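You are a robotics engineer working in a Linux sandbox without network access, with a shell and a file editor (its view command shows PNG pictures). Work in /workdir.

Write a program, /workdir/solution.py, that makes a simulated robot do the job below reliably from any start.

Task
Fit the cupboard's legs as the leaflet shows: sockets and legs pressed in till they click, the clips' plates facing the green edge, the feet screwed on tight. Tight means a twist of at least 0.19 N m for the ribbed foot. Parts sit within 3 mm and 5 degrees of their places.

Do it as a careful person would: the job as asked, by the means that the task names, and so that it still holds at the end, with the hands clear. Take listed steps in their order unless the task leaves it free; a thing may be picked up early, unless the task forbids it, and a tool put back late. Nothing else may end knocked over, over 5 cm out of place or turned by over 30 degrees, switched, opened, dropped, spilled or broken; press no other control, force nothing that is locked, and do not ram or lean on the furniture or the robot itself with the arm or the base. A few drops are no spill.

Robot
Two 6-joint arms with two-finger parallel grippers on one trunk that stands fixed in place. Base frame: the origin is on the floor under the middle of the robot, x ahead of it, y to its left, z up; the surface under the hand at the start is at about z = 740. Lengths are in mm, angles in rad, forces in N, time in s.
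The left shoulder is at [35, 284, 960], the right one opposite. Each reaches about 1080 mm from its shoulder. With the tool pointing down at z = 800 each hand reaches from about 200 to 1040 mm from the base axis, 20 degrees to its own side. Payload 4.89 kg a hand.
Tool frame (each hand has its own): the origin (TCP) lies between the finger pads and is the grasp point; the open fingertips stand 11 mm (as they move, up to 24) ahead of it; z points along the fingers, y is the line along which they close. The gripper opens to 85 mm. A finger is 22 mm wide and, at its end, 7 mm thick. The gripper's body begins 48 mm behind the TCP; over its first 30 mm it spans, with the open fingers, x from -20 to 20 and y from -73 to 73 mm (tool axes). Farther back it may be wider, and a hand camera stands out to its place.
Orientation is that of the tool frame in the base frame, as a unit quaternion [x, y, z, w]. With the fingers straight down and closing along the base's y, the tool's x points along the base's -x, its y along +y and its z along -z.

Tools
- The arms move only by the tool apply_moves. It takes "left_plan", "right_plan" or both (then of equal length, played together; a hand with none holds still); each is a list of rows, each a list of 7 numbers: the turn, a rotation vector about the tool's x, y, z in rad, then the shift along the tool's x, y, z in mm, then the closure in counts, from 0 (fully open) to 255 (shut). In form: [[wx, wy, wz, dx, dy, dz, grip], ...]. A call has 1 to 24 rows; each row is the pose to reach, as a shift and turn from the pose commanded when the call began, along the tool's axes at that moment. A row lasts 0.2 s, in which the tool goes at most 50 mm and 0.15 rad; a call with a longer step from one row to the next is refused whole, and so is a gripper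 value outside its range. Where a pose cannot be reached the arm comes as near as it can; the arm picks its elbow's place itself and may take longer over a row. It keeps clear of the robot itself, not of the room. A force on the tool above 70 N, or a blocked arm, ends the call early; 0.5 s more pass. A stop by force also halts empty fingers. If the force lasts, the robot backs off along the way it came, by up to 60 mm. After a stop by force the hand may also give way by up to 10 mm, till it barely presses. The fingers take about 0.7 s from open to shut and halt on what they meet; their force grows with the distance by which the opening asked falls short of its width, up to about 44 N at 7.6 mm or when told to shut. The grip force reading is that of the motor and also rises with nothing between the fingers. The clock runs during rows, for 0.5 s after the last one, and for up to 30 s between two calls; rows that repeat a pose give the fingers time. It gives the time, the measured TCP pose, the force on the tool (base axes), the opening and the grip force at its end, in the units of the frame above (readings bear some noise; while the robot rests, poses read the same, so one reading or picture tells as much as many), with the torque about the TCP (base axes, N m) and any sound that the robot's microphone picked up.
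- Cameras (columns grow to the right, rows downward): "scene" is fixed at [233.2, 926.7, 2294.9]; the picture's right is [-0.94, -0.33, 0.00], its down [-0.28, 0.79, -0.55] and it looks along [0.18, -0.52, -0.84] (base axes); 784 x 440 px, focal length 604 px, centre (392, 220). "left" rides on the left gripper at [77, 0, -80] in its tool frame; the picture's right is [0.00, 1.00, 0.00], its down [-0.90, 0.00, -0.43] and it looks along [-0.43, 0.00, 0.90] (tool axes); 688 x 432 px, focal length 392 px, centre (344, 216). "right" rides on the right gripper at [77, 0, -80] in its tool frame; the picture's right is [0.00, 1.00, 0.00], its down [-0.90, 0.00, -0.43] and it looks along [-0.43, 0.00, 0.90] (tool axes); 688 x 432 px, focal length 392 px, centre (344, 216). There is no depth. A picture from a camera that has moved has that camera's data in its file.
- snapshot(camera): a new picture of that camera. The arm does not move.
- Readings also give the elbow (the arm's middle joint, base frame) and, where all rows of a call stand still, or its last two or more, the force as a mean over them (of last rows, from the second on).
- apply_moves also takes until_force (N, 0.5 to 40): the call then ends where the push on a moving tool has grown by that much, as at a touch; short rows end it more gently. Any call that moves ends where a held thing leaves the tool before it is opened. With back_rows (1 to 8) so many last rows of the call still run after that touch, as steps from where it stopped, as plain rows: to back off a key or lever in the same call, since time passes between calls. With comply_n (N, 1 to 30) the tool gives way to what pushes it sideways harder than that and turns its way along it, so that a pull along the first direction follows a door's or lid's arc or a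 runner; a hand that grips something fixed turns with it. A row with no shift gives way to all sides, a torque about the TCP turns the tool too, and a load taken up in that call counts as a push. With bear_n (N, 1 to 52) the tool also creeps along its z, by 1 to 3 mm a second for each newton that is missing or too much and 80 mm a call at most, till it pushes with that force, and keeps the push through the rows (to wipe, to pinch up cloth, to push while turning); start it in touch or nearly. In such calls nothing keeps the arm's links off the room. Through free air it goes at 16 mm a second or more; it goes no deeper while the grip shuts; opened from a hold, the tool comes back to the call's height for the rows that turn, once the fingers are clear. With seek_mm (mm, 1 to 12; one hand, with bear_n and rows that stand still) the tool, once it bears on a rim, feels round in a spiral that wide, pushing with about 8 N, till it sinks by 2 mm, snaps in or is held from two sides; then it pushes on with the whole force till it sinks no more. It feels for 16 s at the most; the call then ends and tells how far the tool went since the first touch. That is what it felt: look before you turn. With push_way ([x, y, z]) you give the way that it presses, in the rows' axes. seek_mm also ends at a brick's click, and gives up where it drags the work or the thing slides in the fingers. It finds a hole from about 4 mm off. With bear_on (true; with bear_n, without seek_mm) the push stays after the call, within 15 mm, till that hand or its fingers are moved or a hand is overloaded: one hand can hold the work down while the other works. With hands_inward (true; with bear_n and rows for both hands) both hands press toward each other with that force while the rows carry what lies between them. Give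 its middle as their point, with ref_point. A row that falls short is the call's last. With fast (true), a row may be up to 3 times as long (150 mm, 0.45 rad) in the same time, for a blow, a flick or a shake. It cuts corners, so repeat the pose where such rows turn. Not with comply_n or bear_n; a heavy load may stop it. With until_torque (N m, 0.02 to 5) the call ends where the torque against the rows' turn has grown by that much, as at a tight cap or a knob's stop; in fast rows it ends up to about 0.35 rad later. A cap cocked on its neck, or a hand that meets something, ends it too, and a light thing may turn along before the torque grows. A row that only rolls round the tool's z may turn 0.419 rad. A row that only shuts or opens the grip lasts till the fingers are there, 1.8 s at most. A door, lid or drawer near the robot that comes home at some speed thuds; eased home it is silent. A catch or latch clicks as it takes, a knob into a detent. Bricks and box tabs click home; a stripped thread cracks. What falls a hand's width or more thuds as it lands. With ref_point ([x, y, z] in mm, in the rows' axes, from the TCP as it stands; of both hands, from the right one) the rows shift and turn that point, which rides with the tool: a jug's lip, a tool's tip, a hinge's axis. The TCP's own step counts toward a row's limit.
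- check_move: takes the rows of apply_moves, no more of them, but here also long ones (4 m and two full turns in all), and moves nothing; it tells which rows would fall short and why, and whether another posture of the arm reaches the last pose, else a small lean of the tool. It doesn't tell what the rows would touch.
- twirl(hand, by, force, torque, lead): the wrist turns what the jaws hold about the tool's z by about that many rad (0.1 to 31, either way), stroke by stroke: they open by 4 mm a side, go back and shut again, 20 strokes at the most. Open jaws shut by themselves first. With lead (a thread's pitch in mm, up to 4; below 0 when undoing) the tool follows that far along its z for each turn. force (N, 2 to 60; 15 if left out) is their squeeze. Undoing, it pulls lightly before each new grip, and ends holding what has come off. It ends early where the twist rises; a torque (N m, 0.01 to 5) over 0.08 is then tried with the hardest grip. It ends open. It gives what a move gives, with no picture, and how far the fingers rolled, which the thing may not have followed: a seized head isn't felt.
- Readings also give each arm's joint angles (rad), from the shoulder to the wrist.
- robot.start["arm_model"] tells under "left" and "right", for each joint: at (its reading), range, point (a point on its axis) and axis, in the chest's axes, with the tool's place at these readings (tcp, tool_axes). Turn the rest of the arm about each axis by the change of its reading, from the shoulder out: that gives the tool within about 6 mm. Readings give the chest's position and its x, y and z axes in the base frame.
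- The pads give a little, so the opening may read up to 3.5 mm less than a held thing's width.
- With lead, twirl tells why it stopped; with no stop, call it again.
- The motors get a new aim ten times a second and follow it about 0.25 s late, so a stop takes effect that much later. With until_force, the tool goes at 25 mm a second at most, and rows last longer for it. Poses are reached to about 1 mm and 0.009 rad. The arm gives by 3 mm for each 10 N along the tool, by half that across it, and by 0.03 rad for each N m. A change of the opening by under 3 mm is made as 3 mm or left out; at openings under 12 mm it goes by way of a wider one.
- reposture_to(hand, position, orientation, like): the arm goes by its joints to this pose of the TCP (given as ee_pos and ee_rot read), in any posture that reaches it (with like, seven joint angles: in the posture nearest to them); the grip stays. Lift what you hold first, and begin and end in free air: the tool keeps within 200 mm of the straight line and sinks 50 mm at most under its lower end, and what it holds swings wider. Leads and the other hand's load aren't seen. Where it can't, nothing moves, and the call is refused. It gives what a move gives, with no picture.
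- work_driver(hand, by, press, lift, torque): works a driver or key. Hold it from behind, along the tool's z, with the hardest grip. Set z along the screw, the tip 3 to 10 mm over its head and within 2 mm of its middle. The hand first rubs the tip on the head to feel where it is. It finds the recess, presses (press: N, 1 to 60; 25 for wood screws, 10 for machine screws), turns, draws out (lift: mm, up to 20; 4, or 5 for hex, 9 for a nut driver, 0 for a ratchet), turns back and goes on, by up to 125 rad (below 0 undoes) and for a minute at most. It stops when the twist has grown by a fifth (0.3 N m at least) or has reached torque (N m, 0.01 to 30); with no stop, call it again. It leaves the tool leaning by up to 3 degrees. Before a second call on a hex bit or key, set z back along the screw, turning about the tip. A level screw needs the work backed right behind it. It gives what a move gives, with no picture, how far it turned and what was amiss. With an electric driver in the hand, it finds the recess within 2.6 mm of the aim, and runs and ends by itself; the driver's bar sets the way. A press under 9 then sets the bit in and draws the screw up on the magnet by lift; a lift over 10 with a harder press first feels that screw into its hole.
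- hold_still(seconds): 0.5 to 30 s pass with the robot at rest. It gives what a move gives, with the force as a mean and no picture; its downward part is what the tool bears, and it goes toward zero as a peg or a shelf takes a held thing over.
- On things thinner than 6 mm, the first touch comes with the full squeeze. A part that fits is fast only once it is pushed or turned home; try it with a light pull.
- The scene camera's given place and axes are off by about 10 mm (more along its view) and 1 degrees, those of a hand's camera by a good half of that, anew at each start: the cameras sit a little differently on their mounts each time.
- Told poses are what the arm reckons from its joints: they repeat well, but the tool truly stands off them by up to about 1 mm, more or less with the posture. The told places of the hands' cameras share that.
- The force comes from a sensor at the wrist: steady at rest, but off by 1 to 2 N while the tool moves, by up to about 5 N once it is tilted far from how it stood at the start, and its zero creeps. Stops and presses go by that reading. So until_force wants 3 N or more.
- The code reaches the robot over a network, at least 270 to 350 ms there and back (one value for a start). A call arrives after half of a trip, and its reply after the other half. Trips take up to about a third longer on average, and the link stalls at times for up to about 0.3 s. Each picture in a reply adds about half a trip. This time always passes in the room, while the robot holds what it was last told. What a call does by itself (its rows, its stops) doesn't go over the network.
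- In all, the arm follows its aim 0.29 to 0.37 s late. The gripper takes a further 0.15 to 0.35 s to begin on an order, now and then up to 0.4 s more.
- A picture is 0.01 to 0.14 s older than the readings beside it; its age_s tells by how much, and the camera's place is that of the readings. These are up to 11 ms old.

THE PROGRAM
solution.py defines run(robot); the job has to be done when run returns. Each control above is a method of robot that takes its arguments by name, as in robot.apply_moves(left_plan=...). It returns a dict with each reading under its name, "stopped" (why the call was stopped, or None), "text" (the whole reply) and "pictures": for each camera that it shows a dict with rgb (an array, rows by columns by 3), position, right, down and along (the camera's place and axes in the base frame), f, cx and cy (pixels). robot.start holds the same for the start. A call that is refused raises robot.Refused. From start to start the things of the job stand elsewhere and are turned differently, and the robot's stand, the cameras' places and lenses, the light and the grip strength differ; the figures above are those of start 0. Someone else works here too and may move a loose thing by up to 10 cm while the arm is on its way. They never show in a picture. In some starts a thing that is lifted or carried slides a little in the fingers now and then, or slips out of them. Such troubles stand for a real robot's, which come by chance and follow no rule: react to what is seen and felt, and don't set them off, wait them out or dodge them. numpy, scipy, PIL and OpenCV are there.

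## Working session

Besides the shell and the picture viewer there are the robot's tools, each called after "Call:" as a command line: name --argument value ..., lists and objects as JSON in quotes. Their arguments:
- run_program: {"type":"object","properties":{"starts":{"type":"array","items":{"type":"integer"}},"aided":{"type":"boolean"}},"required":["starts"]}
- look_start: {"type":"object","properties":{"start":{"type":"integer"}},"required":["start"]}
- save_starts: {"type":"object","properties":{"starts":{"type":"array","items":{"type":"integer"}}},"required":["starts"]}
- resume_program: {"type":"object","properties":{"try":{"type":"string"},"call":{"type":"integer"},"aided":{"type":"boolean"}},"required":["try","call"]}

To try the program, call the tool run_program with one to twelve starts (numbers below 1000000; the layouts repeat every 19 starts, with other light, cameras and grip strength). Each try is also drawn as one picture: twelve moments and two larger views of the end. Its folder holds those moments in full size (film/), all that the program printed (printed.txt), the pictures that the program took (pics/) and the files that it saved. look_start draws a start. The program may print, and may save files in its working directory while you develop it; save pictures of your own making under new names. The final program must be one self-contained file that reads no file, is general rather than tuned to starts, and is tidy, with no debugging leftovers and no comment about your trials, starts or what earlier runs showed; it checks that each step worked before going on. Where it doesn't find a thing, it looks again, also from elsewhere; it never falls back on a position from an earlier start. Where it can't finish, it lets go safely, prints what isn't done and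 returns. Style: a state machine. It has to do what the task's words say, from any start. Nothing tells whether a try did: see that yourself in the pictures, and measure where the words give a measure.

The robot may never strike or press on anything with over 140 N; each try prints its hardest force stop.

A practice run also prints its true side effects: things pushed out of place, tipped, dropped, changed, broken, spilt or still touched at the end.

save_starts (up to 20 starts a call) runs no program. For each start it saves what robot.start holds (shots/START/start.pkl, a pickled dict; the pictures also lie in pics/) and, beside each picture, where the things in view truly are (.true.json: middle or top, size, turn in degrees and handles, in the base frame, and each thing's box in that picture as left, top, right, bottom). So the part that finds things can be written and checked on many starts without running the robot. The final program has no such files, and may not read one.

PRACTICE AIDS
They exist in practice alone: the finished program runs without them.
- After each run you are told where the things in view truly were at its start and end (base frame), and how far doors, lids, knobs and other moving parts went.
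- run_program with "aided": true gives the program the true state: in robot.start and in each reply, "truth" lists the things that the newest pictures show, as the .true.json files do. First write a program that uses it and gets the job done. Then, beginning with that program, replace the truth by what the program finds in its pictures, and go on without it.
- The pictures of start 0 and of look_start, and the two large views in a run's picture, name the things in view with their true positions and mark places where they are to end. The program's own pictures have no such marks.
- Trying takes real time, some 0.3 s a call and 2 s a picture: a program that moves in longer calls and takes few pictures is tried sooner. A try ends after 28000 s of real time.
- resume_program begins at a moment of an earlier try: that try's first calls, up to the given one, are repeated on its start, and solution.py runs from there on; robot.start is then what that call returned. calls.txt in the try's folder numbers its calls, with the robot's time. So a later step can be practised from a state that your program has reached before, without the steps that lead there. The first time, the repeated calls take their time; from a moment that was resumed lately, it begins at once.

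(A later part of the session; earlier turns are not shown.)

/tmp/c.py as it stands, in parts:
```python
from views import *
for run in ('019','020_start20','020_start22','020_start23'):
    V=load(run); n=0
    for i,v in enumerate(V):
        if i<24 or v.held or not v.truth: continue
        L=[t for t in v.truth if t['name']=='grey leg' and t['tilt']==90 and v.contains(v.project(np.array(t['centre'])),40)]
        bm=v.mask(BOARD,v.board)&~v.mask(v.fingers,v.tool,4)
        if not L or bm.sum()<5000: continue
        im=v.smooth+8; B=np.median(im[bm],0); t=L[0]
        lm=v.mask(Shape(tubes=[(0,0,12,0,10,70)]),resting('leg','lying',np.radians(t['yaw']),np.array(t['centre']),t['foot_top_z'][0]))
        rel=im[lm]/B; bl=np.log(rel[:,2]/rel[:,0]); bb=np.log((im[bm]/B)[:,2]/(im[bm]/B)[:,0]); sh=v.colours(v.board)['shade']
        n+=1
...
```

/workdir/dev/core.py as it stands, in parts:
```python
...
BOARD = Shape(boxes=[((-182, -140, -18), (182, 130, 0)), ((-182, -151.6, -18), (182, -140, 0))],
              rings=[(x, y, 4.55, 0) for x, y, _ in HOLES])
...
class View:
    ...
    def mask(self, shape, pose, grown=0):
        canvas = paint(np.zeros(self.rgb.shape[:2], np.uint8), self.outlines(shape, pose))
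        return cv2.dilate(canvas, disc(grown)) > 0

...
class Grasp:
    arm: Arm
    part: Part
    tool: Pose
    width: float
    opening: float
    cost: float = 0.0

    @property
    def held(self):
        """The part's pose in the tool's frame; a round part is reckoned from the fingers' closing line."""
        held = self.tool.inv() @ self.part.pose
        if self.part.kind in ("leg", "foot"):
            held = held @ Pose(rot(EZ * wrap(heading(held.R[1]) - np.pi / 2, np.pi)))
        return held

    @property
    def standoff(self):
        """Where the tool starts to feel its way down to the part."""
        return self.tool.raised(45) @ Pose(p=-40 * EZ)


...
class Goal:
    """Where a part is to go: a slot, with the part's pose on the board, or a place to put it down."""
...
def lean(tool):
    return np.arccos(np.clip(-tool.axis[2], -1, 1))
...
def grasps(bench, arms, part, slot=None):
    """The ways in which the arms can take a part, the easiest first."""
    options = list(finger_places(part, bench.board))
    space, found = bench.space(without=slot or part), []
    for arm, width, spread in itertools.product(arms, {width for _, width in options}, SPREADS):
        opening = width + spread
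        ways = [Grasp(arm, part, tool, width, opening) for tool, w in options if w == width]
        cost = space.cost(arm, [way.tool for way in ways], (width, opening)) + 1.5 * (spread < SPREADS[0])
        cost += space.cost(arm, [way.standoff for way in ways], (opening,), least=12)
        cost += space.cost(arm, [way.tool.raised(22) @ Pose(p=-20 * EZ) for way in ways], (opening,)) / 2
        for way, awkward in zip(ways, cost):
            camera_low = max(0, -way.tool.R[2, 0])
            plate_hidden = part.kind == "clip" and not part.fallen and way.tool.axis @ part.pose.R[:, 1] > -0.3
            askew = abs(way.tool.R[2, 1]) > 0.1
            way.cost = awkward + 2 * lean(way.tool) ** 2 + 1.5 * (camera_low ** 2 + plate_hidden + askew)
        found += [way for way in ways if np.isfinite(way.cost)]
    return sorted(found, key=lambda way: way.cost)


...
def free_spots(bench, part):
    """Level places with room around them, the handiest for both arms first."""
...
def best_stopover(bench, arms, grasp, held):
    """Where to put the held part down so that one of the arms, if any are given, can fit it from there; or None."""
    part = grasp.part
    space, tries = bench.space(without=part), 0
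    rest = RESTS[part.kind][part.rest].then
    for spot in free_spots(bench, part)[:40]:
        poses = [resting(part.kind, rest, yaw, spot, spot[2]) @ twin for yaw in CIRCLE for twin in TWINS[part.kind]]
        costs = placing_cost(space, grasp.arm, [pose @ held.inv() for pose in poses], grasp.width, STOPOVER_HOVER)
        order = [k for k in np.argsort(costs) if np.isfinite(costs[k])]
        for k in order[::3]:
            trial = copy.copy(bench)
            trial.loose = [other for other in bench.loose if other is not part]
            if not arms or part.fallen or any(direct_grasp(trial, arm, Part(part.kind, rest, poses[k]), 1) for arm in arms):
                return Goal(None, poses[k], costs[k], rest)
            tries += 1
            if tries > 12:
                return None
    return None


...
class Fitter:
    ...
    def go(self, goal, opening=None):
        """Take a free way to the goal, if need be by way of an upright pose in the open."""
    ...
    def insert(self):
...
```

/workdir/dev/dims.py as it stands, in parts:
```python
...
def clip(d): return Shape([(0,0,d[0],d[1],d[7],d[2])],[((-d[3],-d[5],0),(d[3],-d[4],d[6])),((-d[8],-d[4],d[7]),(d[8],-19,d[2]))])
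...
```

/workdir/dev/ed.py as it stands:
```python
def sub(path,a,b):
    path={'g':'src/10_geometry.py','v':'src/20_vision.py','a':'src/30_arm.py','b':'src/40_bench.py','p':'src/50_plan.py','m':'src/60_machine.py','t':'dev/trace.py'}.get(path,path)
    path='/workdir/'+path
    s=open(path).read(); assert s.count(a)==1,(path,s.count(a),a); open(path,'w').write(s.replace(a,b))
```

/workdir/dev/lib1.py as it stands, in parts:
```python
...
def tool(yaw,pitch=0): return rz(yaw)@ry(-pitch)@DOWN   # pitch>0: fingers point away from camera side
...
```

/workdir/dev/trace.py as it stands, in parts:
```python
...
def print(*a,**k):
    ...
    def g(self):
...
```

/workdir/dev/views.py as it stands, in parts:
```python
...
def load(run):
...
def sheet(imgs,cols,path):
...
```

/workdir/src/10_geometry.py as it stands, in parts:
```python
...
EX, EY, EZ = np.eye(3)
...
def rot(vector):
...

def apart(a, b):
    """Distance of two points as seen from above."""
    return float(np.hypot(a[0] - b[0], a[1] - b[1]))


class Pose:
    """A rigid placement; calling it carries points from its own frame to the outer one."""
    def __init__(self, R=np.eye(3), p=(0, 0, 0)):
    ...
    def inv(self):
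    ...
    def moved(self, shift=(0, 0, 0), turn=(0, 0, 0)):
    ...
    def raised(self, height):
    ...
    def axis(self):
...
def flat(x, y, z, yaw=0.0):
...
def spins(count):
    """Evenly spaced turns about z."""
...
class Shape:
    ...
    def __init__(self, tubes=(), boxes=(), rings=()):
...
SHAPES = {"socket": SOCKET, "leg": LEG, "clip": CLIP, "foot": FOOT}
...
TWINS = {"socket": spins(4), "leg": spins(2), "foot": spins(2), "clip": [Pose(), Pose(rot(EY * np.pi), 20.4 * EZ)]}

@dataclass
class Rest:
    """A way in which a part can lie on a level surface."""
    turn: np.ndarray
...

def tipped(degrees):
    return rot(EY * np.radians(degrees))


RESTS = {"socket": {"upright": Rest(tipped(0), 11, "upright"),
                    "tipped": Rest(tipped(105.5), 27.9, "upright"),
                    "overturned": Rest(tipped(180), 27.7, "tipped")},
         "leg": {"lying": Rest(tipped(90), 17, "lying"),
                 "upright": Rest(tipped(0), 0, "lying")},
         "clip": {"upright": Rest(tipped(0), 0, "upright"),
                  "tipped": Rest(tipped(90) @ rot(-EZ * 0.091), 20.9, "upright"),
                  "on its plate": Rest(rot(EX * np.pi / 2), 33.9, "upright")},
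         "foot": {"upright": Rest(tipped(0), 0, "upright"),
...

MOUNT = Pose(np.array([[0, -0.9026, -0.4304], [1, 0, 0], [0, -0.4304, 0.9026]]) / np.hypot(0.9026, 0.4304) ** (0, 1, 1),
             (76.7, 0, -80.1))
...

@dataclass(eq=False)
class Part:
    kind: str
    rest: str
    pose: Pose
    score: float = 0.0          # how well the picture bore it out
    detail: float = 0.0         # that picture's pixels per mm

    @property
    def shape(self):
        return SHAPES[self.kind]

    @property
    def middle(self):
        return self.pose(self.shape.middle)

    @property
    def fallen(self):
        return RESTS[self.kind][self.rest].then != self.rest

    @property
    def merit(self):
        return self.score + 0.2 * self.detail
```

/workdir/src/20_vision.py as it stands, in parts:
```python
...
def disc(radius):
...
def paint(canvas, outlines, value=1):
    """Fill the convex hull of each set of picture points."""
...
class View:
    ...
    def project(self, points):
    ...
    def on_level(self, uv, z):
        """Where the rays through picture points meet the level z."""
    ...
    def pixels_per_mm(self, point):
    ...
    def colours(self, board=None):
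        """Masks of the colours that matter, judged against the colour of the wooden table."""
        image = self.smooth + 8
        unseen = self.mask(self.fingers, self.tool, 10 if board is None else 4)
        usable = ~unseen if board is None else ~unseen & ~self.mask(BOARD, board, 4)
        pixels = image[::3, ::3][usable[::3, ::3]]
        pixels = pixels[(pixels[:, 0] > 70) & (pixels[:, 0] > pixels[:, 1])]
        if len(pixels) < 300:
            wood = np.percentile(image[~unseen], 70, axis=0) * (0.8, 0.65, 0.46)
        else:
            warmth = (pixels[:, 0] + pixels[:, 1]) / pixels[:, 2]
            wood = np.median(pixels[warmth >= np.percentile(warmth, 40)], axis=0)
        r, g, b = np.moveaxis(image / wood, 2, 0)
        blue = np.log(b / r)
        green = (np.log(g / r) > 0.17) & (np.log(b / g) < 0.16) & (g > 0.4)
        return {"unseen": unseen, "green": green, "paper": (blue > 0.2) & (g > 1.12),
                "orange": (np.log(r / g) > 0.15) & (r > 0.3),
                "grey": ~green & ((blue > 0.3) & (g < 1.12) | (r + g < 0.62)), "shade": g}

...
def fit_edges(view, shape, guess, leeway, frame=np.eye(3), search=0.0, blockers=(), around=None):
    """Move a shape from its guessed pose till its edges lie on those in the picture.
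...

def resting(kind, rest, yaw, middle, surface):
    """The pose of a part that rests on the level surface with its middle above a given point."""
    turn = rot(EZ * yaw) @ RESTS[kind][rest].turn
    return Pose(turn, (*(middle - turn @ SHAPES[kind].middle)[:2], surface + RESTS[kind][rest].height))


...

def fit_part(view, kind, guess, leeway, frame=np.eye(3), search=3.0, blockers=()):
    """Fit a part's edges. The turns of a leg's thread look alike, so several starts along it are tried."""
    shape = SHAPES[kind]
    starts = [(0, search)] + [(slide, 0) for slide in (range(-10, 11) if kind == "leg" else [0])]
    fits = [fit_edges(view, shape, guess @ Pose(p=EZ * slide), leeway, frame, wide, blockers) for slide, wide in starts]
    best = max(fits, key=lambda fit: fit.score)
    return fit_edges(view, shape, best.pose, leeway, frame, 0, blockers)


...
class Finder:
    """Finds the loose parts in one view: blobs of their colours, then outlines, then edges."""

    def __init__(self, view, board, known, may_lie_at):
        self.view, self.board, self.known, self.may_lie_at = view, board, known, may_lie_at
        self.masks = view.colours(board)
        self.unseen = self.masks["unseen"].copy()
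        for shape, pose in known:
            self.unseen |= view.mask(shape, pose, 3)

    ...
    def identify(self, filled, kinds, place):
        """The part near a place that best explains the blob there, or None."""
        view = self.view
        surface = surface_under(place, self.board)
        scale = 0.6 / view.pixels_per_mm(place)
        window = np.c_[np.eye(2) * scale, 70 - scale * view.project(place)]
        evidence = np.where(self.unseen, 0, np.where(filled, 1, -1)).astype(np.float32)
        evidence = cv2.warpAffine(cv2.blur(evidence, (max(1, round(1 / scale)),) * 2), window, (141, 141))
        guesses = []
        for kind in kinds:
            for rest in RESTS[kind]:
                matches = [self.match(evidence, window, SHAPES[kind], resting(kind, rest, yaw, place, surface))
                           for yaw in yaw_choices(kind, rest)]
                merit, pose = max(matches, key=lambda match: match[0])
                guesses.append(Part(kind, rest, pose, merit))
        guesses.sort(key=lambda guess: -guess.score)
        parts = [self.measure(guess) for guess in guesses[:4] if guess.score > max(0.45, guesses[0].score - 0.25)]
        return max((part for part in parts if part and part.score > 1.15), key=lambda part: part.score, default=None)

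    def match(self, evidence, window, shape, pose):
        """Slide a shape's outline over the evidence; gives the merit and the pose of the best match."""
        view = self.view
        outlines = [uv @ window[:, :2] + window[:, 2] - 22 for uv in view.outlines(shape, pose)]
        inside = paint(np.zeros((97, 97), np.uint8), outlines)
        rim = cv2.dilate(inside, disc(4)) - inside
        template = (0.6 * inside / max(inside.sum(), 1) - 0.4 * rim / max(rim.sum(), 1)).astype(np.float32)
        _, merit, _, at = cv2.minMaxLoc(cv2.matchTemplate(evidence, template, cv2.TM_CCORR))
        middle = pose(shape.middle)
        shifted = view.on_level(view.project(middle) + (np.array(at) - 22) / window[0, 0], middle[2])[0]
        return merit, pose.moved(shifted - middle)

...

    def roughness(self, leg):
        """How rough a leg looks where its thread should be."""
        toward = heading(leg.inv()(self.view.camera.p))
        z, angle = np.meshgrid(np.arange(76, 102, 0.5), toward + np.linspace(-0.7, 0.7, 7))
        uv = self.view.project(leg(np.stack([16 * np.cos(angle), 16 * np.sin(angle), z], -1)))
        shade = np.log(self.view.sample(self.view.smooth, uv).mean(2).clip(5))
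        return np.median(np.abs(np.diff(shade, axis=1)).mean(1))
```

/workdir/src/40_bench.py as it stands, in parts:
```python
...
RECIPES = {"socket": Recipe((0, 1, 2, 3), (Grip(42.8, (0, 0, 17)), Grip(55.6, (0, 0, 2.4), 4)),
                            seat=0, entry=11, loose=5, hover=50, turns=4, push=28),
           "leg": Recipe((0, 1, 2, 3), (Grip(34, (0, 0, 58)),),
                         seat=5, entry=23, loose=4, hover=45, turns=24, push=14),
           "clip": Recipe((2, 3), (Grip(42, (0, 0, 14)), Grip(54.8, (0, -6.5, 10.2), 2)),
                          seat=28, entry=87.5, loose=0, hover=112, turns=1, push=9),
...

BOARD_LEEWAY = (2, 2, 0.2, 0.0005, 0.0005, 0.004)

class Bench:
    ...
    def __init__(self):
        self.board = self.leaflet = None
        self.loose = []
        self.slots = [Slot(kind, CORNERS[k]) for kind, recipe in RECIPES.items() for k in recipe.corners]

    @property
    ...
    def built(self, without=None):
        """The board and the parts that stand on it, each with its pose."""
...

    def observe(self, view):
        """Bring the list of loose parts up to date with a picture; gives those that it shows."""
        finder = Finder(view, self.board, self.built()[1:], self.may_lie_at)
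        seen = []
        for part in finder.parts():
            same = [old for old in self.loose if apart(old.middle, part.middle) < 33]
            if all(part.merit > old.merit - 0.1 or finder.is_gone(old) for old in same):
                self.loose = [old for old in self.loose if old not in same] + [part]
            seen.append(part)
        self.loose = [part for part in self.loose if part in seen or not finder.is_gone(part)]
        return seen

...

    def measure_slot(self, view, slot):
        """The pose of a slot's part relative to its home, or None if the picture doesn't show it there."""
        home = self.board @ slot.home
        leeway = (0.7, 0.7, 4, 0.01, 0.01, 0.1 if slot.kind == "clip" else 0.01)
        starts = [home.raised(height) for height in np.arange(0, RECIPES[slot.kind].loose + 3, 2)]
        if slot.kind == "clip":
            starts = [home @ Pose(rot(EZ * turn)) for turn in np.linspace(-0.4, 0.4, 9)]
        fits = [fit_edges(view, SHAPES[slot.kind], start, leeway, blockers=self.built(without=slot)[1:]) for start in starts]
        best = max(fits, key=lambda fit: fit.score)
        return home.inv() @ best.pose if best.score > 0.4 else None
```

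```bash
cd /workdir/dev && echo $PYTHONPATH; cp /tmp/c.py c1.py && python3 c1.py
```

```text
019 25 right 740.0 [249. 231. 213.] leg blue [0.09 0.14 0.15] g [0.49 0.64 0.69] board blue [-0.01  0.01] shade leg [1.   1.09] board 1.57
019 35 right 740.0 [262. 261. 241.] leg blue [-0.69  0.07  0.09] g [0.1  0.52 0.58] board blue [-0.06  0.01] shade leg [0.79 0.89] board 1.53
019 38 right 740.0 [196. 182. 165.] leg blue [-0.23  0.16  0.18] g [0.3  0.69 0.79] board blue [-0.08  0.1 ] shade leg [0.78 0.89] board 1.12
019 42 right 740.0 [219. 205. 187.] leg blue [0.12 0.14 0.15] g [0.74 0.81 0.9 ] board blue [-0.22  0.11] shade leg [0.85 0.94] board 1.04
019 51 left 740.0 [233. 230. 213.] leg blue [0.11 0.16 0.18] g [0.42 0.49 0.55] board blue [-0.01  0.01] shade leg [0.84 0.93] board 1.71
019 55 left 756.0 [207. 204. 189.] leg blue [-0.01  0.05  0.18] g [0.22 0.68 1.06] board blue [-0.11  0.01] shade leg [1.03 1.61] board 1.52
019 56 left 756.0 [209. 206. 191.] leg blue [-0.01  0.04  0.19] g [0.18 0.68 1.06] board blue [-0.07  0.01] shade leg [0.98 1.53] board 1.44
019 62 right 756.0 [243. 226. 208.] leg blue [-0.01  0.09  0.15] g [0.57 0.73 1.05] board blue [-0.08  0.01] shade leg [0.94 1.36] board 1.29
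020_start20 24 right 740.0 [261. 255. 244.] leg blue [-0.69  0.07  0.1 ] g [0.19 0.61 0.69] board blue [-0.16  0.  ] shade leg [0.84 0.94] board 1.37
020_start20 38 left 740.0 [232. 220. 205.] leg blue [0.12 0.14 0.15] g [0.55 0.63 0.68] board blue [-0.14  0.01] shade leg [0.92 0.99] board 1.46
020_start20 47 left 740.0 [243. 230. 215.] leg blue [0.11 0.14 0.14] g [0.57 0.64 0.7 ] board blue [-0.23  0.02] shade leg [0.84 0.91] board 1.31
020_start20 53 left 740.0 [237. 224. 209.] leg blue [-0.01  0.12  0.14] g [0.37 0.6  0.68] board blue [-0.28  0.02] shade leg [0.87 0.99] board 1.45
020_start20 60 left 755.0 [232. 221. 207.] leg blue [-0.03  0.07  0.12] g [0.65 0.8  1.  ] board blue [-0.1   0.02] shade leg [0.98 1.23] board 1.23
020_start20 61 left 755.0 [232. 221. 207.] leg blue [-0.02  0.07  0.12] g [0.66 0.81 1.01] board blue [-0.1   0.02] shade leg [1.   1.24] board 1.24
020_start20 62 left 755.0 [245. 233. 219.] leg blue [-0.02  0.07  0.12] g [0.66 0.8  1.01] board blue [-0.11  0.02] shade leg [0.99 1.24] board 1.23
020_start22 25 right 740.0 [226. 232. 226.] leg blue [0.11 0.15 0.19] g [0.34 0.54 0.57] board blue [-0.01  0.  ] shade leg [0.88 0.94] board 1.65
020_start22 29 left 740.0 [99. 91. 80.] leg blue [0.32 0.34 0.35] g [1.25 1.48 1.57] board blue [-0.11  0.18] shade leg [0.88 0.93] board 0.59
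020_start22 33 right 740.0 [236. 243. 236.] leg blue [0.12 0.14 0.15] g [0.5  0.59 0.63] board blue [-0.14  0.  ] shade leg [0.93 1.  ] board 1.59
020_start22 37 left 740.0 [240. 240. 236.] leg blue [0.14 0.15 0.16] g [0.4  0.51 0.57] board blue [-0.01  0.  ] shade leg [0.93 1.04] board 1.83
020_start22 44 right 754.0 [226. 231. 223.] leg blue [-0.01  0.13  0.28] g [0.23 0.6  1.05] board blue [-0.    0.01] shade leg [1.48 2.56] board 2.45
020_start22 45 right 754.0 [233. 239. 230.] leg blue [-0.01  0.12  0.17] g [0.53 0.62 0.96] board blue [-0.01  0.01] shade leg [0.9 1.4] board 1.46
020_start22 46 right 754.0 [228. 234. 225.] leg blue [-0.    0.12  0.28] g [0.23 0.62 1.06] board blue [-0.01  0.01] shade leg [1.5  2.59] board 2.43
020_start22 47 right 754.0 [225. 230. 222.] leg blue [-0.    0.11  0.25] g [0.28 0.63 1.01] board blue [-0.15  0.01] shade leg [0.95 1.52] board 1.5
020_start22 48 right 754.0 [228. 233. 224.] leg blue [-0.    0.12  0.28] g [0.23 0.62 1.06] board blue [-0.01  0.01] shade leg [1.52 2.58] board 2.43
020_start22 49 right 754.0 [190. 194. 187.] leg blue [0.   0.16 0.18] g [0.23 0.61 1.19] board blue [-0.01  0.05] shade leg [0.79 1.53] board 1.29
020_start22 50 right 754.0 [220. 225. 217.] leg blue [-0.    0.12  0.29] g [0.23 0.62 1.07] board blue [-0.01  0.01] shade leg [1.49 2.59] board 2.42
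020_start22 51 right 754.0 [233. 239. 231.] leg blue [-0.04  0.01  0.15] g [0.26 0.58 0.96] board blue [-0.01  0.01] shade leg [0.85 1.39] board 1.45
020_start22 52 right 754.0 [213. 218. 210.] leg blue [-0.    0.13  0.28] g [0.24 0.62 1.07] board blue [-0.01  0.01] shade leg [1.49 2.58] board 2.41
020_start22 53 right 754.0 [232. 237. 229.] leg blue [-0.01  0.13  0.17] g [0.45 0.61 0.98] board blue [-0.01  0.01] shade leg [0.89 1.42] board 1.45
020_start22 54 right 754.0 [239. 245. 236.] leg blue [-0.    0.13  0.27] g [0.24 0.63 1.06] board blue [-0.01  0.01] shade leg [1.51 2.56] board 2.41
020_start22 55 right 754.0 [228. 234. 225.] leg blue [-0.01  0.06  0.19] g [0.37 0.62 0.96] board blue [-0.01  0.02] shade leg [0.92 1.42] board 1.47
020_start22 56 right 754.0 [220. 225. 216.] leg blue [-0.    0.12  0.28] g [0.24 0.61 1.07] board blue [-0.01  0.01] shade leg [1.48 2.58] board 2.42
020_start22 57 right 754.0 [242. 248. 239.] leg blue [-0.01  0.1   0.16] g [0.48 0.61 0.92] board blue [-0.01  0.01] shade leg [0.89 1.34] board 1.46
020_start22 58 right 754.0 [214. 220. 211.] leg blue [-0.    0.12  0.28] g [0.24 0.63 1.07] board blue [-0.01  0.01] shade leg [1.52 2.58] board 2.42
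020_start22 59 right 754.0 [214. 219. 210.] leg blue [0.01 0.15 0.18] g [0.29 0.64 1.14] board blue [-0.16  0.01] shade leg [0.9  1.59] board 1.39
020_start22 60 right 754.0 [206. 211. 203.] leg blue [-0.    0.12  0.28] g [0.23 0.62 1.06] board blue [-0.01  0.01] shade leg [1.5  2.58] board 2.43
020_start22 61 right 754.0 [238. 243. 235.] leg blue [-0.03  0.06  0.15] g [0.3  0.61 0.96] board blue [-0.01  0.01] shade leg [0.89 1.39] board 1.45
020_start22 62 right 754.0 [226. 232. 223.] leg blue [-0.    0.12  0.28] g [0.24 0.62 1.06] board blue [-0.01  0.01] shade leg [1.5  2.58] board 2.42
020_start22 63 right 754.0 [231. 236. 227.] leg blue [-0.    0.13  0.2 ] g [0.37 0.64 1.06] board blue [-0.2   0.01] shade leg [0.92 1.52] board 1.43
020_start22 64 right 754.0 [226. 231. 222.] leg blue [-0.    0.13  0.27] g [0.25 0.61 1.08] board blue [-0.01  0.01] shade leg [1.47 2.58] board 2.39
020_start22 65 right 754.0 [240. 246. 237.] leg blue [-0.01  0.05  0.16] g [0.32 0.6  0.95] board blue [-0.01  0.01] shade leg [0.87 1.39] board 1.46
020_start22 66 right 754.0 [230. 235. 227.] leg blue [-0.    0.12  0.28] g [0.23 0.61 1.06] board blue [-0.01  0.01] shade leg [1.49 2.58] board 2.43
020_start22 67 right 754.0 [200. 205. 197.] leg blue [-0.    0.15  0.17] g [0.28 0.63 1.17] board blue [-0.01  0.04] shade leg [0.79 1.47] board 1.25
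020_start22 68 right 754.0 [219. 225. 216.] leg blue [-0.    0.12  0.28] g [0.23 0.62 1.07] board blue [-0.01  0.01] shade leg [1.49 2.58] board 2.41
020_start22 69 right 754.0 [224. 230. 222.] leg blue [-0.01  0.11  0.17] g [0.5  0.63 0.94] board blue [-0.01  0.01] shade leg [0.94 1.4 ] board 1.49
020_start22 70 right 754.0 [209. 214. 206.] leg blue [-0.    0.12  0.29] g [0.23 0.62 1.06] board blue [-0.01  0.01] shade leg [1.51 2.58] board 2.42
020_start22 71 right 754.0 [218. 223. 214.] leg blue [-0.    0.13  0.17] g [0.4  0.62 1.03] board blue [-0.01  0.02] shade leg [0.92 1.52] board 1.47
020_start22 72 right 754.0 [202. 207. 199.] leg blue [-0.    0.13  0.29] g [0.23 0.62 1.07] board blue [-0.01  0.01] shade leg [1.5  2.59] board 2.43
020_start22 73 right 754.0 [230. 236. 228.] leg blue [-0.02  0.06  0.15] g [0.42 0.61 0.96] board blue [-0.01  0.01] shade leg [0.92 1.44] board 1.5
020_start22 74 right 754.0 [219. 224. 216.] leg blue [-0.    0.12  0.27] g [0.24 0.63 1.07] board blue [-0.01  0.01] shade leg [1.52 2.59] board 2.41
020_start22 75 right 754.0 [230. 236. 227.] leg blue [-0.01  0.09  0.17] g [0.49 0.62 0.95] board blue [-0.01  0.01] shade leg [0.93 1.42] board 1.5
020_start22 76 right 754.0 [234. 239. 231.] leg blue [-0.    0.12  0.28] g [0.23 0.62 1.06] board blue [-0.01  0.01] shade leg [1.49 2.57] board 2.41
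020_start22 77 right 754.0 [219. 224. 216.] leg blue [-0.01  0.13  0.17] g [0.4  0.62 1.02] board blue [-0.01  0.01] shade leg [0.89 1.47] board 1.43
020_start22 78 right 754.0 [215. 221. 212.] leg blue [-0.    0.11  0.28] g [0.23 0.63 1.07] board blue [-0.01  0.01] shade leg [1.52 2.59] board 2.42
020_start22 79 right 754.0 [218. 224. 215.] leg blue [-0.    0.14  0.25] g [0.3  0.63 1.08] board blue [-0.21  0.01] shade leg [0.95 1.64] board 1.51
020_start22 80 right 754.0 [240. 245. 236.] leg blue [-0.    0.12  0.28] g [0.24 0.62 1.06] board blue [-0.01  0.01] shade leg [1.5  2.56] board 2.42
020_start22 81 right 754.0 [223. 228. 220.] leg blue [-0.01  0.07  0.15] g [0.27 0.58 0.96] board blue [-0.01  0.01] shade leg [0.88 1.45] board 1.51
020_start22 82 right 754.0 [235. 240. 231.] leg blue [-0.    0.12  0.29] g [0.23 0.62 1.06] board blue [-0.01  0.01] shade leg [1.5  2.57] board 2.42
020_start22 83 right 754.0 [196. 201. 194.] leg blue [-0.02  0.14  0.17] g [0.4  0.61 1.01] board blue [-0.01  0.01] shade leg [0.82 1.37] board 1.36
020_start22 84 right 754.0 [242. 248. 239.] leg blue [-0.    0.12  0.28] g [0.23 0.62 1.06] board blue [-0.01  0.01] shade leg [1.48 2.54] board 2.4
020_start22 85 right 754.0 [239. 244. 235.] leg blue [-0.    0.11  0.23] g [0.3  0.64 1.  ] board blue [-0.15  0.01] shade leg [0.95 1.49] board 1.49
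020_start22 86 right 754.0 [227. 233. 224.] leg blue [-0.    0.12  0.28] g [0.22 0.62 1.06] board blue [-0.01  0.01] shade leg [1.49 2.57] board 2.42
020_start22 87 right 754.0 [199. 204. 196.] leg blue [0.   0.14 0.17] g [0.26 0.63 1.14] board blue [-0.01  0.02] shade leg [0.86 1.55] board 1.36
020_start22 88 right 754.0 [223. 228. 219.] leg blue [-0.    0.12  0.27] g [0.24 0.62 1.07] board blue [-0.01  0.01] shade leg [1.49 2.58] board 2.41
020_start22 89 right 754.0 [220. 226. 217.] leg blue [-0.02  0.02  0.16] g [0.28 0.59 0.92] board blue [-0.01  0.01] shade leg [0.84 1.31] board 1.42
020_start22 90 right 754.0 [217. 222. 214.] leg blue [-0.    0.12  0.28] g [0.23 0.62 1.06] board blue [-0.01  0.01] shade leg [1.51 2.58] board 2.43
020_start22 91 right 754.0 [225. 231. 223.] leg blue [-0.01  0.07  0.15] g [0.32 0.62 0.97] board blue [-0.01  0.01] shade leg [0.92 1.44] board 1.48
020_start22 92 right 754.0 [219. 224. 216.] leg blue [-0.    0.12  0.28] g [0.24 0.63 1.07] board blue [-0.01  0.01] shade leg [1.52 2.59] board 2.42
020_start22 93 right 754.0 [237. 242. 234.] leg blue [-0.01  0.09  0.16] g [0.49 0.62 0.94] board blue [-0.01  0.01] shade leg [0.9  1.36] board 1.45
020_start22 94 right 754.0 [223. 229. 220.] leg blue [-0.    0.12  0.28] g [0.24 0.63 1.07] board blue [-0.01  0.01] shade leg [1.51 2.58] board 2.42
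020_start22 95 right 754.0 [224. 229. 220.] leg blue [0.01 0.14 0.17] g [0.31 0.64 1.12] board blue [-0.19  0.01] shade leg [0.91 1.59] board 1.42
020_start22 96 right 754.0 [219. 225. 216.] leg blue [-0.    0.12  0.28] g [0.24 0.63 1.06] board blue [-0.01  0.01] shade leg [1.54 2.59] board 2.44
020_start22 97 right 754.0 [247. 252. 244.] leg blue [-0.01  0.05  0.18] g [0.4  0.62 0.97] board blue [-0.01  0.01] shade leg [0.93 1.44] board 1.49
020_start22 98 right 754.0 [234. 240. 231.] leg blue [-0.    0.12  0.27] g [0.24 0.62 1.07] board blue [-0.01  0.01] shade leg [1.51 2.57] board 2.42
020_start22 99 right 754.0 [223. 228. 220.] leg blue [-0.01  0.11  0.17] g [0.46 0.63 0.98] board blue [-0.01  0.01] shade leg [0.92 1.45] board 1.48
020_start22 100 right 754.0 [230. 235. 227.] leg blue [-0.01  0.13  0.28] g [0.24 0.62 1.07] board blue [-0.01  0.01] shade leg [1.47 2.57] board 2.39
020_start22 101 right 754.0 [240. 246. 238.] leg blue [-0.02  0.05  0.16] g [0.38 0.61 0.92] board blue [-0.01  0.01] shade leg [0.93 1.38] board 1.51
020_start22 102 right 754.0 [214. 219. 210.] leg blue [-0.    0.12  0.28] g [0.23 0.62 1.07] board blue [-0.01  0.01] shade leg [1.51 2.58] board 2.42
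020_start22 103 right 754.0 [234. 240. 231.] leg blue [-0.01  0.13  0.16] g [0.48 0.63 0.99] board blue [-0.01  0.01] shade leg [0.93 1.47] board 1.48
020_start22 104 right 754.0 [222. 227. 219.] leg blue [-0.    0.12  0.29] g [0.23 0.62 1.07] board blue [-0.01  0.01] shade leg [1.5  2.59] board 2.42
020_start22 105 right 754.0 [225. 230. 222.] leg blue [-0.    0.12  0.17] g [0.47 0.64 1.02] board blue [-0.06  0.01] shade leg [0.95 1.52] board 1.49
020_start22 106 right 754.0 [226. 231. 223.] leg blue [-0.    0.12  0.28] g [0.23 0.62 1.07] board blue [-0.01  0.01] shade leg [1.51 2.58] board 2.42
020_start22 107 right 754.0 [205. 210. 203.] leg blue [-0.01  0.15  0.17] g [0.25 0.61 1.14] board blue [-0.01  0.04] shade leg [0.77 1.46] board 1.28
020_start22 108 right 754.0 [210. 215. 207.] leg blue [-0.    0.12  0.28] g [0.24 0.63 1.07] board blue [-0.01  0.01] shade leg [1.52 2.59] board 2.43
020_start22 109 right 754.0 [221. 226. 218.] leg blue [-0.01  0.05  0.2 ] g [0.34 0.61 0.96] board blue [-0.01  0.02] shade leg [0.88 1.38] board 1.44
020_start22 110 right 754.0 [211. 217. 208.] leg blue [-0.    0.13  0.29] g [0.24 0.61 1.06] board blue [-0.01  0.01] shade leg [1.49 2.58] board 2.42
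020_start22 111 right 754.0 [237. 243. 235.] leg blue [-0.04  0.03  0.15] g [0.27 0.6  0.94] board blue [-0.01  0.01] shade leg [0.84 1.32] board 1.4
020_start22 112 right 754.0 [223. 228. 220.] leg blue [-0.    0.13  0.27] g [0.24 0.62 1.06] board blue [-0.01  0.01] shade leg [1.49 2.58] board 2.42
020_start22 113 right 754.0 [204. 209. 201.] leg blue [0.   0.16 0.18] g [0.29 0.63 1.18] board blue [-0.16  0.02] shade leg [0.87 1.62] board 1.37
020_start22 114 right 754.0 [231. 237. 228.] leg blue [-0.    0.12  0.28] g [0.23 0.62 1.06] board blue [-0.01  0.01] shade leg [1.51 2.58] board 2.42
020_start22 115 right 754.0 [228. 233. 225.] leg blue [-0.01  0.06  0.16] g [0.42 0.61 0.94] board blue [-0.01  0.01] shade leg [0.92 1.42] board 1.51
020_start22 116 right 754.0 [231. 236. 228.] leg blue [-0.    0.12  0.29] g [0.23 0.62 1.06] board blue [-0.01  0.01] shade leg [1.5  2.58] board 2.42
020_start22 117 right 754.0 [237. 243. 235.] leg blue [-0.01  0.11  0.16] g [0.51 0.61 0.95] board blue [-0.01  0.01] shade leg [0.9 1.4] board 1.47
020_start22 118 right 754.0 [199. 204. 196.] leg blue [-0.    0.12  0.28] g [0.23 0.62 1.06] board blue [-0.01  0.01] shade leg [1.5  2.59] board 2.43
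020_start22 119 right 754.0 [240. 245. 236.] leg blue [-0.01  0.11  0.17] g [0.53 0.63 0.99] board blue [-0.01  0.01] shade leg [0.93 1.47] board 1.49
020_start22 120 right 754.0 [217. 222. 214.] leg blue [-0.    0.12  0.28] g [0.23 0.62 1.06] board blue [-0.01  0.01] shade leg [1.52 2.58] board 2.44
020_start23 25 right 740.0 [262. 262. 262.] leg blue [0.09 0.21 0.22] g [0.3  0.63 0.67] board blue [-0.    0.01] shade leg [0.88 0.95] board 1.41
020_start23 32 right 740.0 [227. 238. 242.] leg blue [-0.56  0.13  0.16] g [0.08 0.46 0.62] board blue [-0.01  0.01] shade leg [0.72 0.96] board 1.54
020_start23 42 left 740.0 [128. 135. 132.] leg blue [0.13 0.14 0.15] g [0.82 0.98 1.09] board blue [-0.03  0.06] shade leg [0.94 1.04] board 0.96
020_start23 44 right 756.0 [225. 236. 237.] leg blue [-0.    0.12  0.16] g [0.6  0.72 1.03] board blue [-0.01  0.01] shade leg [0.91 1.31] board 1.26
```

```bash
cd /workdir/dev && cat > c1.py <<'E'
from views import *
rows=[]
for run in ('019','020_start20','020_start22','020_start23'):
    V=load(run); R=[]
    for i,v in enumerate(V[:62]):
        if i<24: continue
        image=v.smooth+8; unseen=v.mask(v.fingers,v.tool,4); bm=v.mask(BOARD,v.board,4)
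        if (bm&~unseen).sum()<5000: continue
        px=image[::3,::3][(~unseen&~bm)[::3,::3]]; px=px[(px[:,0]>70)&(px[:,0]>px[:,1])]
        if len(px)<20: continue
        w=(px[:,0]+px[:,1])/px[:,2]; wood=np.median(px[w>=np.percentile(w,40)],0)
        B=np.percentile(image[bm&~unseen],75,axis=0); R.append((len(px),*(wood/B)))
    R=np.array(R); print(run,'many',np.percentile(R[R[:,0]>4000][:,1:],[5,50,95],axis=0).round(2).tolist()); print('   few',sorted(R[R[:,0]<=4000].round(2).tolist())[:7])
V=load('020_start22'); sheet([V[i].rgb for i in (44,45)],2,'/workdir/tmp/a.png')
E
python3 c1.py
```

```text
019 many [[0.64, 0.54, 0.4], [0.74, 0.64, 0.49], [0.84, 0.72, 0.56]]
   few [[1737.0, 0.79, 0.68, 0.52], [2018.0, 0.77, 0.67, 0.51]]
020_start20 many [[0.77, 0.64, 0.48], [0.87, 0.74, 0.56], [0.93, 0.8, 0.63]]
   few [[998.0, 0.9, 0.77, 0.59]]
020_start22 many [[0.46, 0.39, 0.28], [0.7, 0.6, 0.45], [0.78, 0.68, 0.52]]
   few [[3408.0, 0.8, 0.7, 0.53]]
020_start23 many [[0.43, 0.37, 0.27], [0.76, 0.66, 0.52], [0.87, 0.76, 0.6]]
   few [[2418.0, 0.81, 0.71, 0.56]]
```

View /workdir/tmp/a.png

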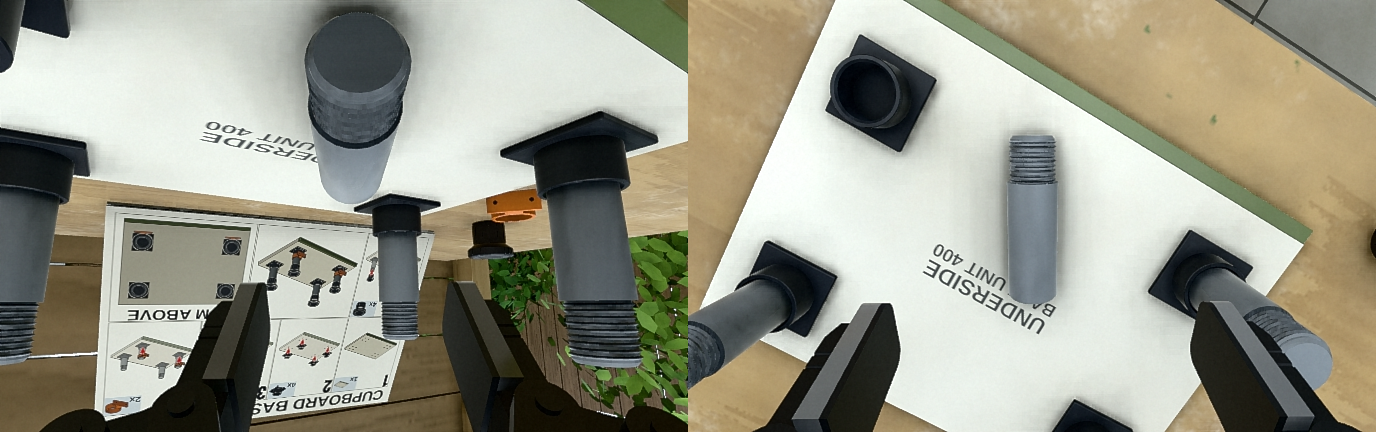

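```bash
cd /workdir && cp -r src tmp/src_bak1 && python3 - <<'E'
import sys,re; sys.path.insert(0,'dev')
from ed import sub
def between(path,a,b,new):
    p='/workdir/src/'+path; s=open(p).read(); i=s.index(a); j=s.index(b,i) if b else len(s); open(p,'w').write(s[:i]+new+s[j:])
# ---- geometry
between('10_geometry.py','\n@dataclass\nclass Rest:','MOUNT = Pose','''
def tipped(degrees):
    return rot(EY * np.radians(degrees))


# The ways in which a part can lie on a level surface, its usual one first.
RESTS = {"socket": [tipped(0), tipped(105.5), tipped(180)],
         "leg": [tipped(90), tipped(0)],
         "clip": [tipped(0), tipped(90) @ rot(-EZ * 0.091), rot(EX * np.pi / 2)],
         "foot": [tipped(0), tipped(77.6), tipped(180)]}

''')
between('10_geometry.py','@dataclass(eq=False)\nclass Part:',None,'''@dataclass(eq=False)
class Part:
    kind: str
    pose: Pose
    score: float = 0.0          # how well the picture bore it out
    detail: float = 0.0         # that picture's pixels per mm

    def __post_init__(self):
        if self.kind == "clip" and self.pose.axis[2] < 0:
            self.pose = self.pose @ TWINS["clip"][1]

    @property
    def shape(self):
        return SHAPES[self.kind]

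    @property
    def middle(self):
        return self.pose(self.shape.middle)

    @property
    def fallen(self):
        return abs(tilt(self.pose.R) - tilt(RESTS[self.kind][0])) > 0.12

    @property
    def next_rest(self):
        """How it is best put down: in its usual way, or on its side if that is too far to turn it in one go."""
        usual, sideways = RESTS[self.kind][:2]
        return sideways if tilt(self.pose.R) - tilt(usual) > 2.1 else usual

    @property
    def merit(self):
        return self.score + 0.2 * self.detail
''')
sub('g','''def apart(a, b):''','''def tilt(turn):
    """How far a turn takes z from the vertical."""
    return np.arccos(np.clip(turn[2, 2], -1, 1))


def apart(a, b):''')
# ---- vision
sub('v','''        return {"unseen": unseen, "green": green, "paper": (blue > 0.2) & (g > 1.12),
                "orange": (np.log(r / g) > 0.15) & (r > 0.3),
                "grey": ~green & ((blue > 0.3) & (g < 1.12) | (r + g < 0.62)), "shade": g}''','''        grey = (blue > 0.3) & (g < 1.12) | (r + g < 0.62)
        white = ~unseen & ~usable & (g > 1.12)
        if white.sum() > 5000:
            grey |= (blue > np.median(blue[white]) + 0.06) & (g < 0.92 * np.median(g[white]))
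        return {"unseen": unseen, "green": green, "paper": (blue > 0.2) & (g > 1.12),
                "orange": (np.log(r / g) > 0.15) & (r > 0.3), "grey": grey & ~green, "shade": g}''')
between('20_vision.py','def resting(kind','def fit_part(','''def resting(kind, turn, middle, surface):
    """The pose of a part that is turned so and touches the level surface, with its middle above a given point."""
    shape = SHAPES[kind]
    return Pose(turn, (*(middle - turn @ shape.middle)[:2], surface + 0.4 - (shape.points @ turn[2]).min()))


def level_turns(kind, rest):
    """The turns in which a part that rests so looks different."""
    span = 360 if abs(rest[2, 2]) < 0.99 or kind == "clip" else 90 if kind == "socket" else 1
    return [rot(EZ * yaw) @ rest for yaw in np.radians(np.arange(0, span, 10))]


def all_turns(kind):
    """Turns that show a part from every side."""
    own = np.radians(np.arange(0, {"socket": 90, "clip": 360}.get(kind, 1), 15))
    return [yaw.R @ tipped(degrees) @ rot(EZ * spin) for degrees in range(0, 91 if kind in ("clip", "leg") else 181, 15)
            for yaw in spins(max(1, round(24 * np.sin(np.radians(degrees))))) for spin in own]


LEVEL_LEEWAY = (10, 10, 0.3, 0.001, 0.001, 0.2)
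LEANING_LEEWAY = (10, 10, 10, 0.15, 0.15, 0.15)


''')
sub('v','''    def __init__(self, view, board, known, may_lie_at):
        self.view, self.board, self.known, self.may_lie_at = view, board, known, may_lie_at''','''    def __init__(self, view, board, known, may_lie_at, may_lean=None):
        """known: the things that stand on the board; may_lean: the kind of part that may lie at any angle."""
        self.view, self.board, self.known, self.may_lie_at, self.may_lean = view, board, known, may_lie_at, may_lean''')
between('20_vision.py','        guesses = []\n        for kind in kinds:','    def match(','''
        def guesses(kind, turns, count):
            parts = [self.match(evidence, window, kind, resting(kind, turn, place, surface)) for turn in turns]
            return sorted(parts, key=lambda part: -part.score)[:count]

        def level(rests):
            return [guess for kind in kinds for rest in RESTS[kind][rests] for guess in guesses(kind, level_turns(kind, rest), 1)]

        def leaning():
            return guesses(self.may_lean, all_turns(self.may_lean), 16) if self.may_lean in kinds else []

        # Less likely ways of lying are tried only if the likelier ones fit badly, and must fit better.
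        best, in_sight = None, False
        for candidates, leeway, least in ((lambda: level(slice(1)), LEVEL_LEEWAY, 1.15),
                                          (lambda: level(slice(1, None)), LEVEL_LEEWAY, 1.35), (leaning, LEANING_LEEWAY, 1.35)):
            least = max(least, best.score + 0.1 if best else 0)
            for guess in candidates() if least < 1.75 else []:
                if guess.score > max(0.45, least - 1):
                    part, sight = self.measure(guess, leeway)
                    if part.score > least:
                        best, in_sight, least = part, sight > 0.8, part.score
        return best if in_sight else None

''')
between('20_vision.py','    def match(','    def roughness(','''    def match(self, evidence, window, kind, pose):
        """Slide a part's outline over the evidence; gives it where it matches best."""
        view = self.view
        outlines = [uv @ window[:, :2] + window[:, 2] - 22 for uv in view.outlines(SHAPES[kind], pose)]
        inside = paint(np.zeros((97, 97), np.uint8), outlines)
        rim = cv2.dilate(inside, disc(4)) - inside
        template = (0.6 * inside / max(inside.sum(), 1) - 0.4 * rim / max(rim.sum(), 1)).astype(np.float32)
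        _, merit, _, at = cv2.minMaxLoc(cv2.matchTemplate(evidence, template, cv2.TM_CCORR))
        middle = pose(SHAPES[kind].middle)
        shifted = view.on_level(view.project(middle) + (np.array(at) - 22) / window[0, 0], middle[2])[0]
        return Part(kind, pose.moved(shifted - middle), merit)

    def measure(self, guess, leeway):
        """Fit a guess to the edges; gives the part, with no score if the picture belies it, and its share in sight."""
        kind, shape, pose = guess.kind, guess.shape, guess.pose
        if kind == "leg":
            pose = max(pose, pose @ Pose(rot(EX * np.pi), 2 * shape.middle), key=self.roughness)
        fit = fit_part(self.view, kind, pose, leeway, blockers=self.known)
        shade = np.median(self.masks["shade"][self.view.mask(shape, fit.pose)]) if fit.score else 0
        belied = fit.score < 0.4 or kind == "leg" and shade < 0.35 or kind in ("socket", "foot") and shade > 0.8
        return Part(kind, fit.pose, 0 if belied else guess.score + fit.score, self.view.pixels_per_mm(guess.middle)), fit.sight

''')
# ---- bench
sub('b','''    def observe(self, view):
        """Bring the list of loose parts up to date with a picture; gives those that it shows."""
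        finder = Finder(view, self.board, self.built()[1:], self.may_lie_at)''','''    def observe(self, view, may_lean=None):
        """Bring the list of loose parts up to date with a picture; gives those that it shows."""
        finder = Finder(view, self.board, self.built()[1:], self.may_lie_at, may_lean)''')
sub('b','''        self.loose = []
''','''        self.loose = []
        self.failed_grasps = []     # tool poses
''')
between('40_bench.py','    def measure_slot(',None,'''    def measure_slot(self, view, slot):
        """The pose of a slot's part relative to its home, or None if the picture doesn't show it there."""
        home, blockers = self.board @ slot.home, self.built(without=slot)[1:]
        leeway = (0.7, 0.7, 4, 0.01, 0.01, 0.1 if slot.kind == "clip" else 0.01)
        near = [Pose(p=EZ * height) for height in np.arange(0, RECIPES[slot.kind].caught, 2)]
        far = []
        if slot.kind == "clip":
            near = [flat(0, 0, 0, turn) for turn in np.linspace(-0.4, 0.4, 9)]
            far = [turn.raised(height) for turn in spins(48) for height in (0, LEG_SHOULDER)]
        for starts, least in ((near, 0.65), (near + far, 0.4)):
            best = max((fit_edges(view, SHAPES[slot.kind], home @ start, leeway, blockers=blockers) for start in starts),
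                       key=lambda fit: fit.score)
            if best.score > least:
                return home.inv() @ best.pose
        return None
''')
sub('b','''BOARD_LEEWAY =''','''LEG_SHOULDER = 57.0     # how far above its home a clip can hang on the leg
BOARD_LEEWAY =''')
# ---- plan
sub('p','''    cost: float
    rest: str = ""
''','''    cost: float
''')
sub('p','''            askew = abs(way.tool.R[2, 1]) > 0.1
            way.cost = awkward + 2 * lean(way.tool) ** 2 + 1.5 * (camera_low ** 2 + plate_hidden + askew)''','''            askew = abs(way.tool.R[2, 1]) > 0.1
            failed = sum(apart(tool.p, way.tool.p) < 20 and np.trace(tool.R.T @ way.tool.R) > 2.8 for tool in bench.failed_grasps)
            way.cost = awkward + 2 * lean(way.tool) ** 2 + 1.5 * (camera_low ** 2 + plate_hidden + askew + failed)''')
sub('p','''    rest = RESTS[part.kind][part.rest].then
    for spot in free_spots(bench, part)[:40]:
        poses = [resting(part.kind, rest, yaw, spot, spot[2]) @ twin for yaw in CIRCLE for twin in TWINS[part.kind]]''','''    for spot in free_spots(bench, part)[:40]:
        poses = [resting(part.kind, rot(EZ * yaw) @ part.next_rest, spot, spot[2]) @ twin
                 for yaw in CIRCLE for twin in TWINS[part.kind]]''')
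sub('p','''Part(part.kind, rest, poses[k]), 1) for arm in arms):
                return Goal(None, poses[k], costs[k], rest)''','''Part(part.kind, poses[k]), 1) for arm in arms):
                return Goal(None, poses[k], costs[k])''')
sub('p','''    rest = RESTS[part.kind][part.rest].then
    landings = [resting(part.kind, rest, 0, part.middle, 0) @ twin for twin in TWINS[part.kind]]''','''    landings = [Pose(part.next_rest) @ twin for twin in TWINS[part.kind]]''')
E
grep -n "rest\b\|\.rest" src/[456]*.py dev/trace.py dev/testplan.py dev/evalfind.py | grep -v rest_pose
```

```text
src/50_plan.py:142:        poses = [resting(part.kind, rot(EZ * yaw) @ part.next_rest, spot, spot[2]) @ twin
src/50_plan.py:158:    """A grasp by which one of the takers can bring a part to a better place or rest, or None."""
src/50_plan.py:159:    landings = [Pose(part.next_rest) @ twin for twin in TWINS[part.kind]]
src/60_machine.py:79:        """Work with this arm; the other one goes to its rest."""
src/60_machine.py:242:            self.goal = Goal(None, way.part.pose, 0, way.part.rest)
src/60_machine.py:250:        self.bench.loose.append(Part(self.way.part.kind, goal.rest, goal.pose, 2.0))
dev/trace.py:19:        if name=='choose' and r is State.APPROACH: w=self.way; T('    ',w.part.kind,w.part.rest,w.part.middle,w.arm.side,'lean %.0f open %.0f cost %.1f'%(np.degrees(lean(w.tool)),w.opening,w.cost),'cpu %.1f'%(time.process_time()-t))
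dev/trace.py:20:        if name in('calibrate','survey','search'): T('    ',[(p.kind,p.rest[0],p.middle.round()[:2].tolist(),round(p.score,2)) for p in self.bench.loose], _p(self.bench.board), self.bench.leaflet and _p(self.bench.leaflet))
dev/testplan.py:15:        rest=list(RESTS[k])[0]; b.loose.append(Part(k,rest,resting(k,rest,y,c,740)))
dev/evalfind.py:33:            if not t or NAMES[t['name']]!=p.kind or d>5 or p.fallen or odd: tiles.append(tile(v,p.middle,[p],f"{run[-2:]}.{i} {p.kind} {p.rest}|d{d:.0f} s{p.score:.2f} t{t and t['tilt']}"))
```

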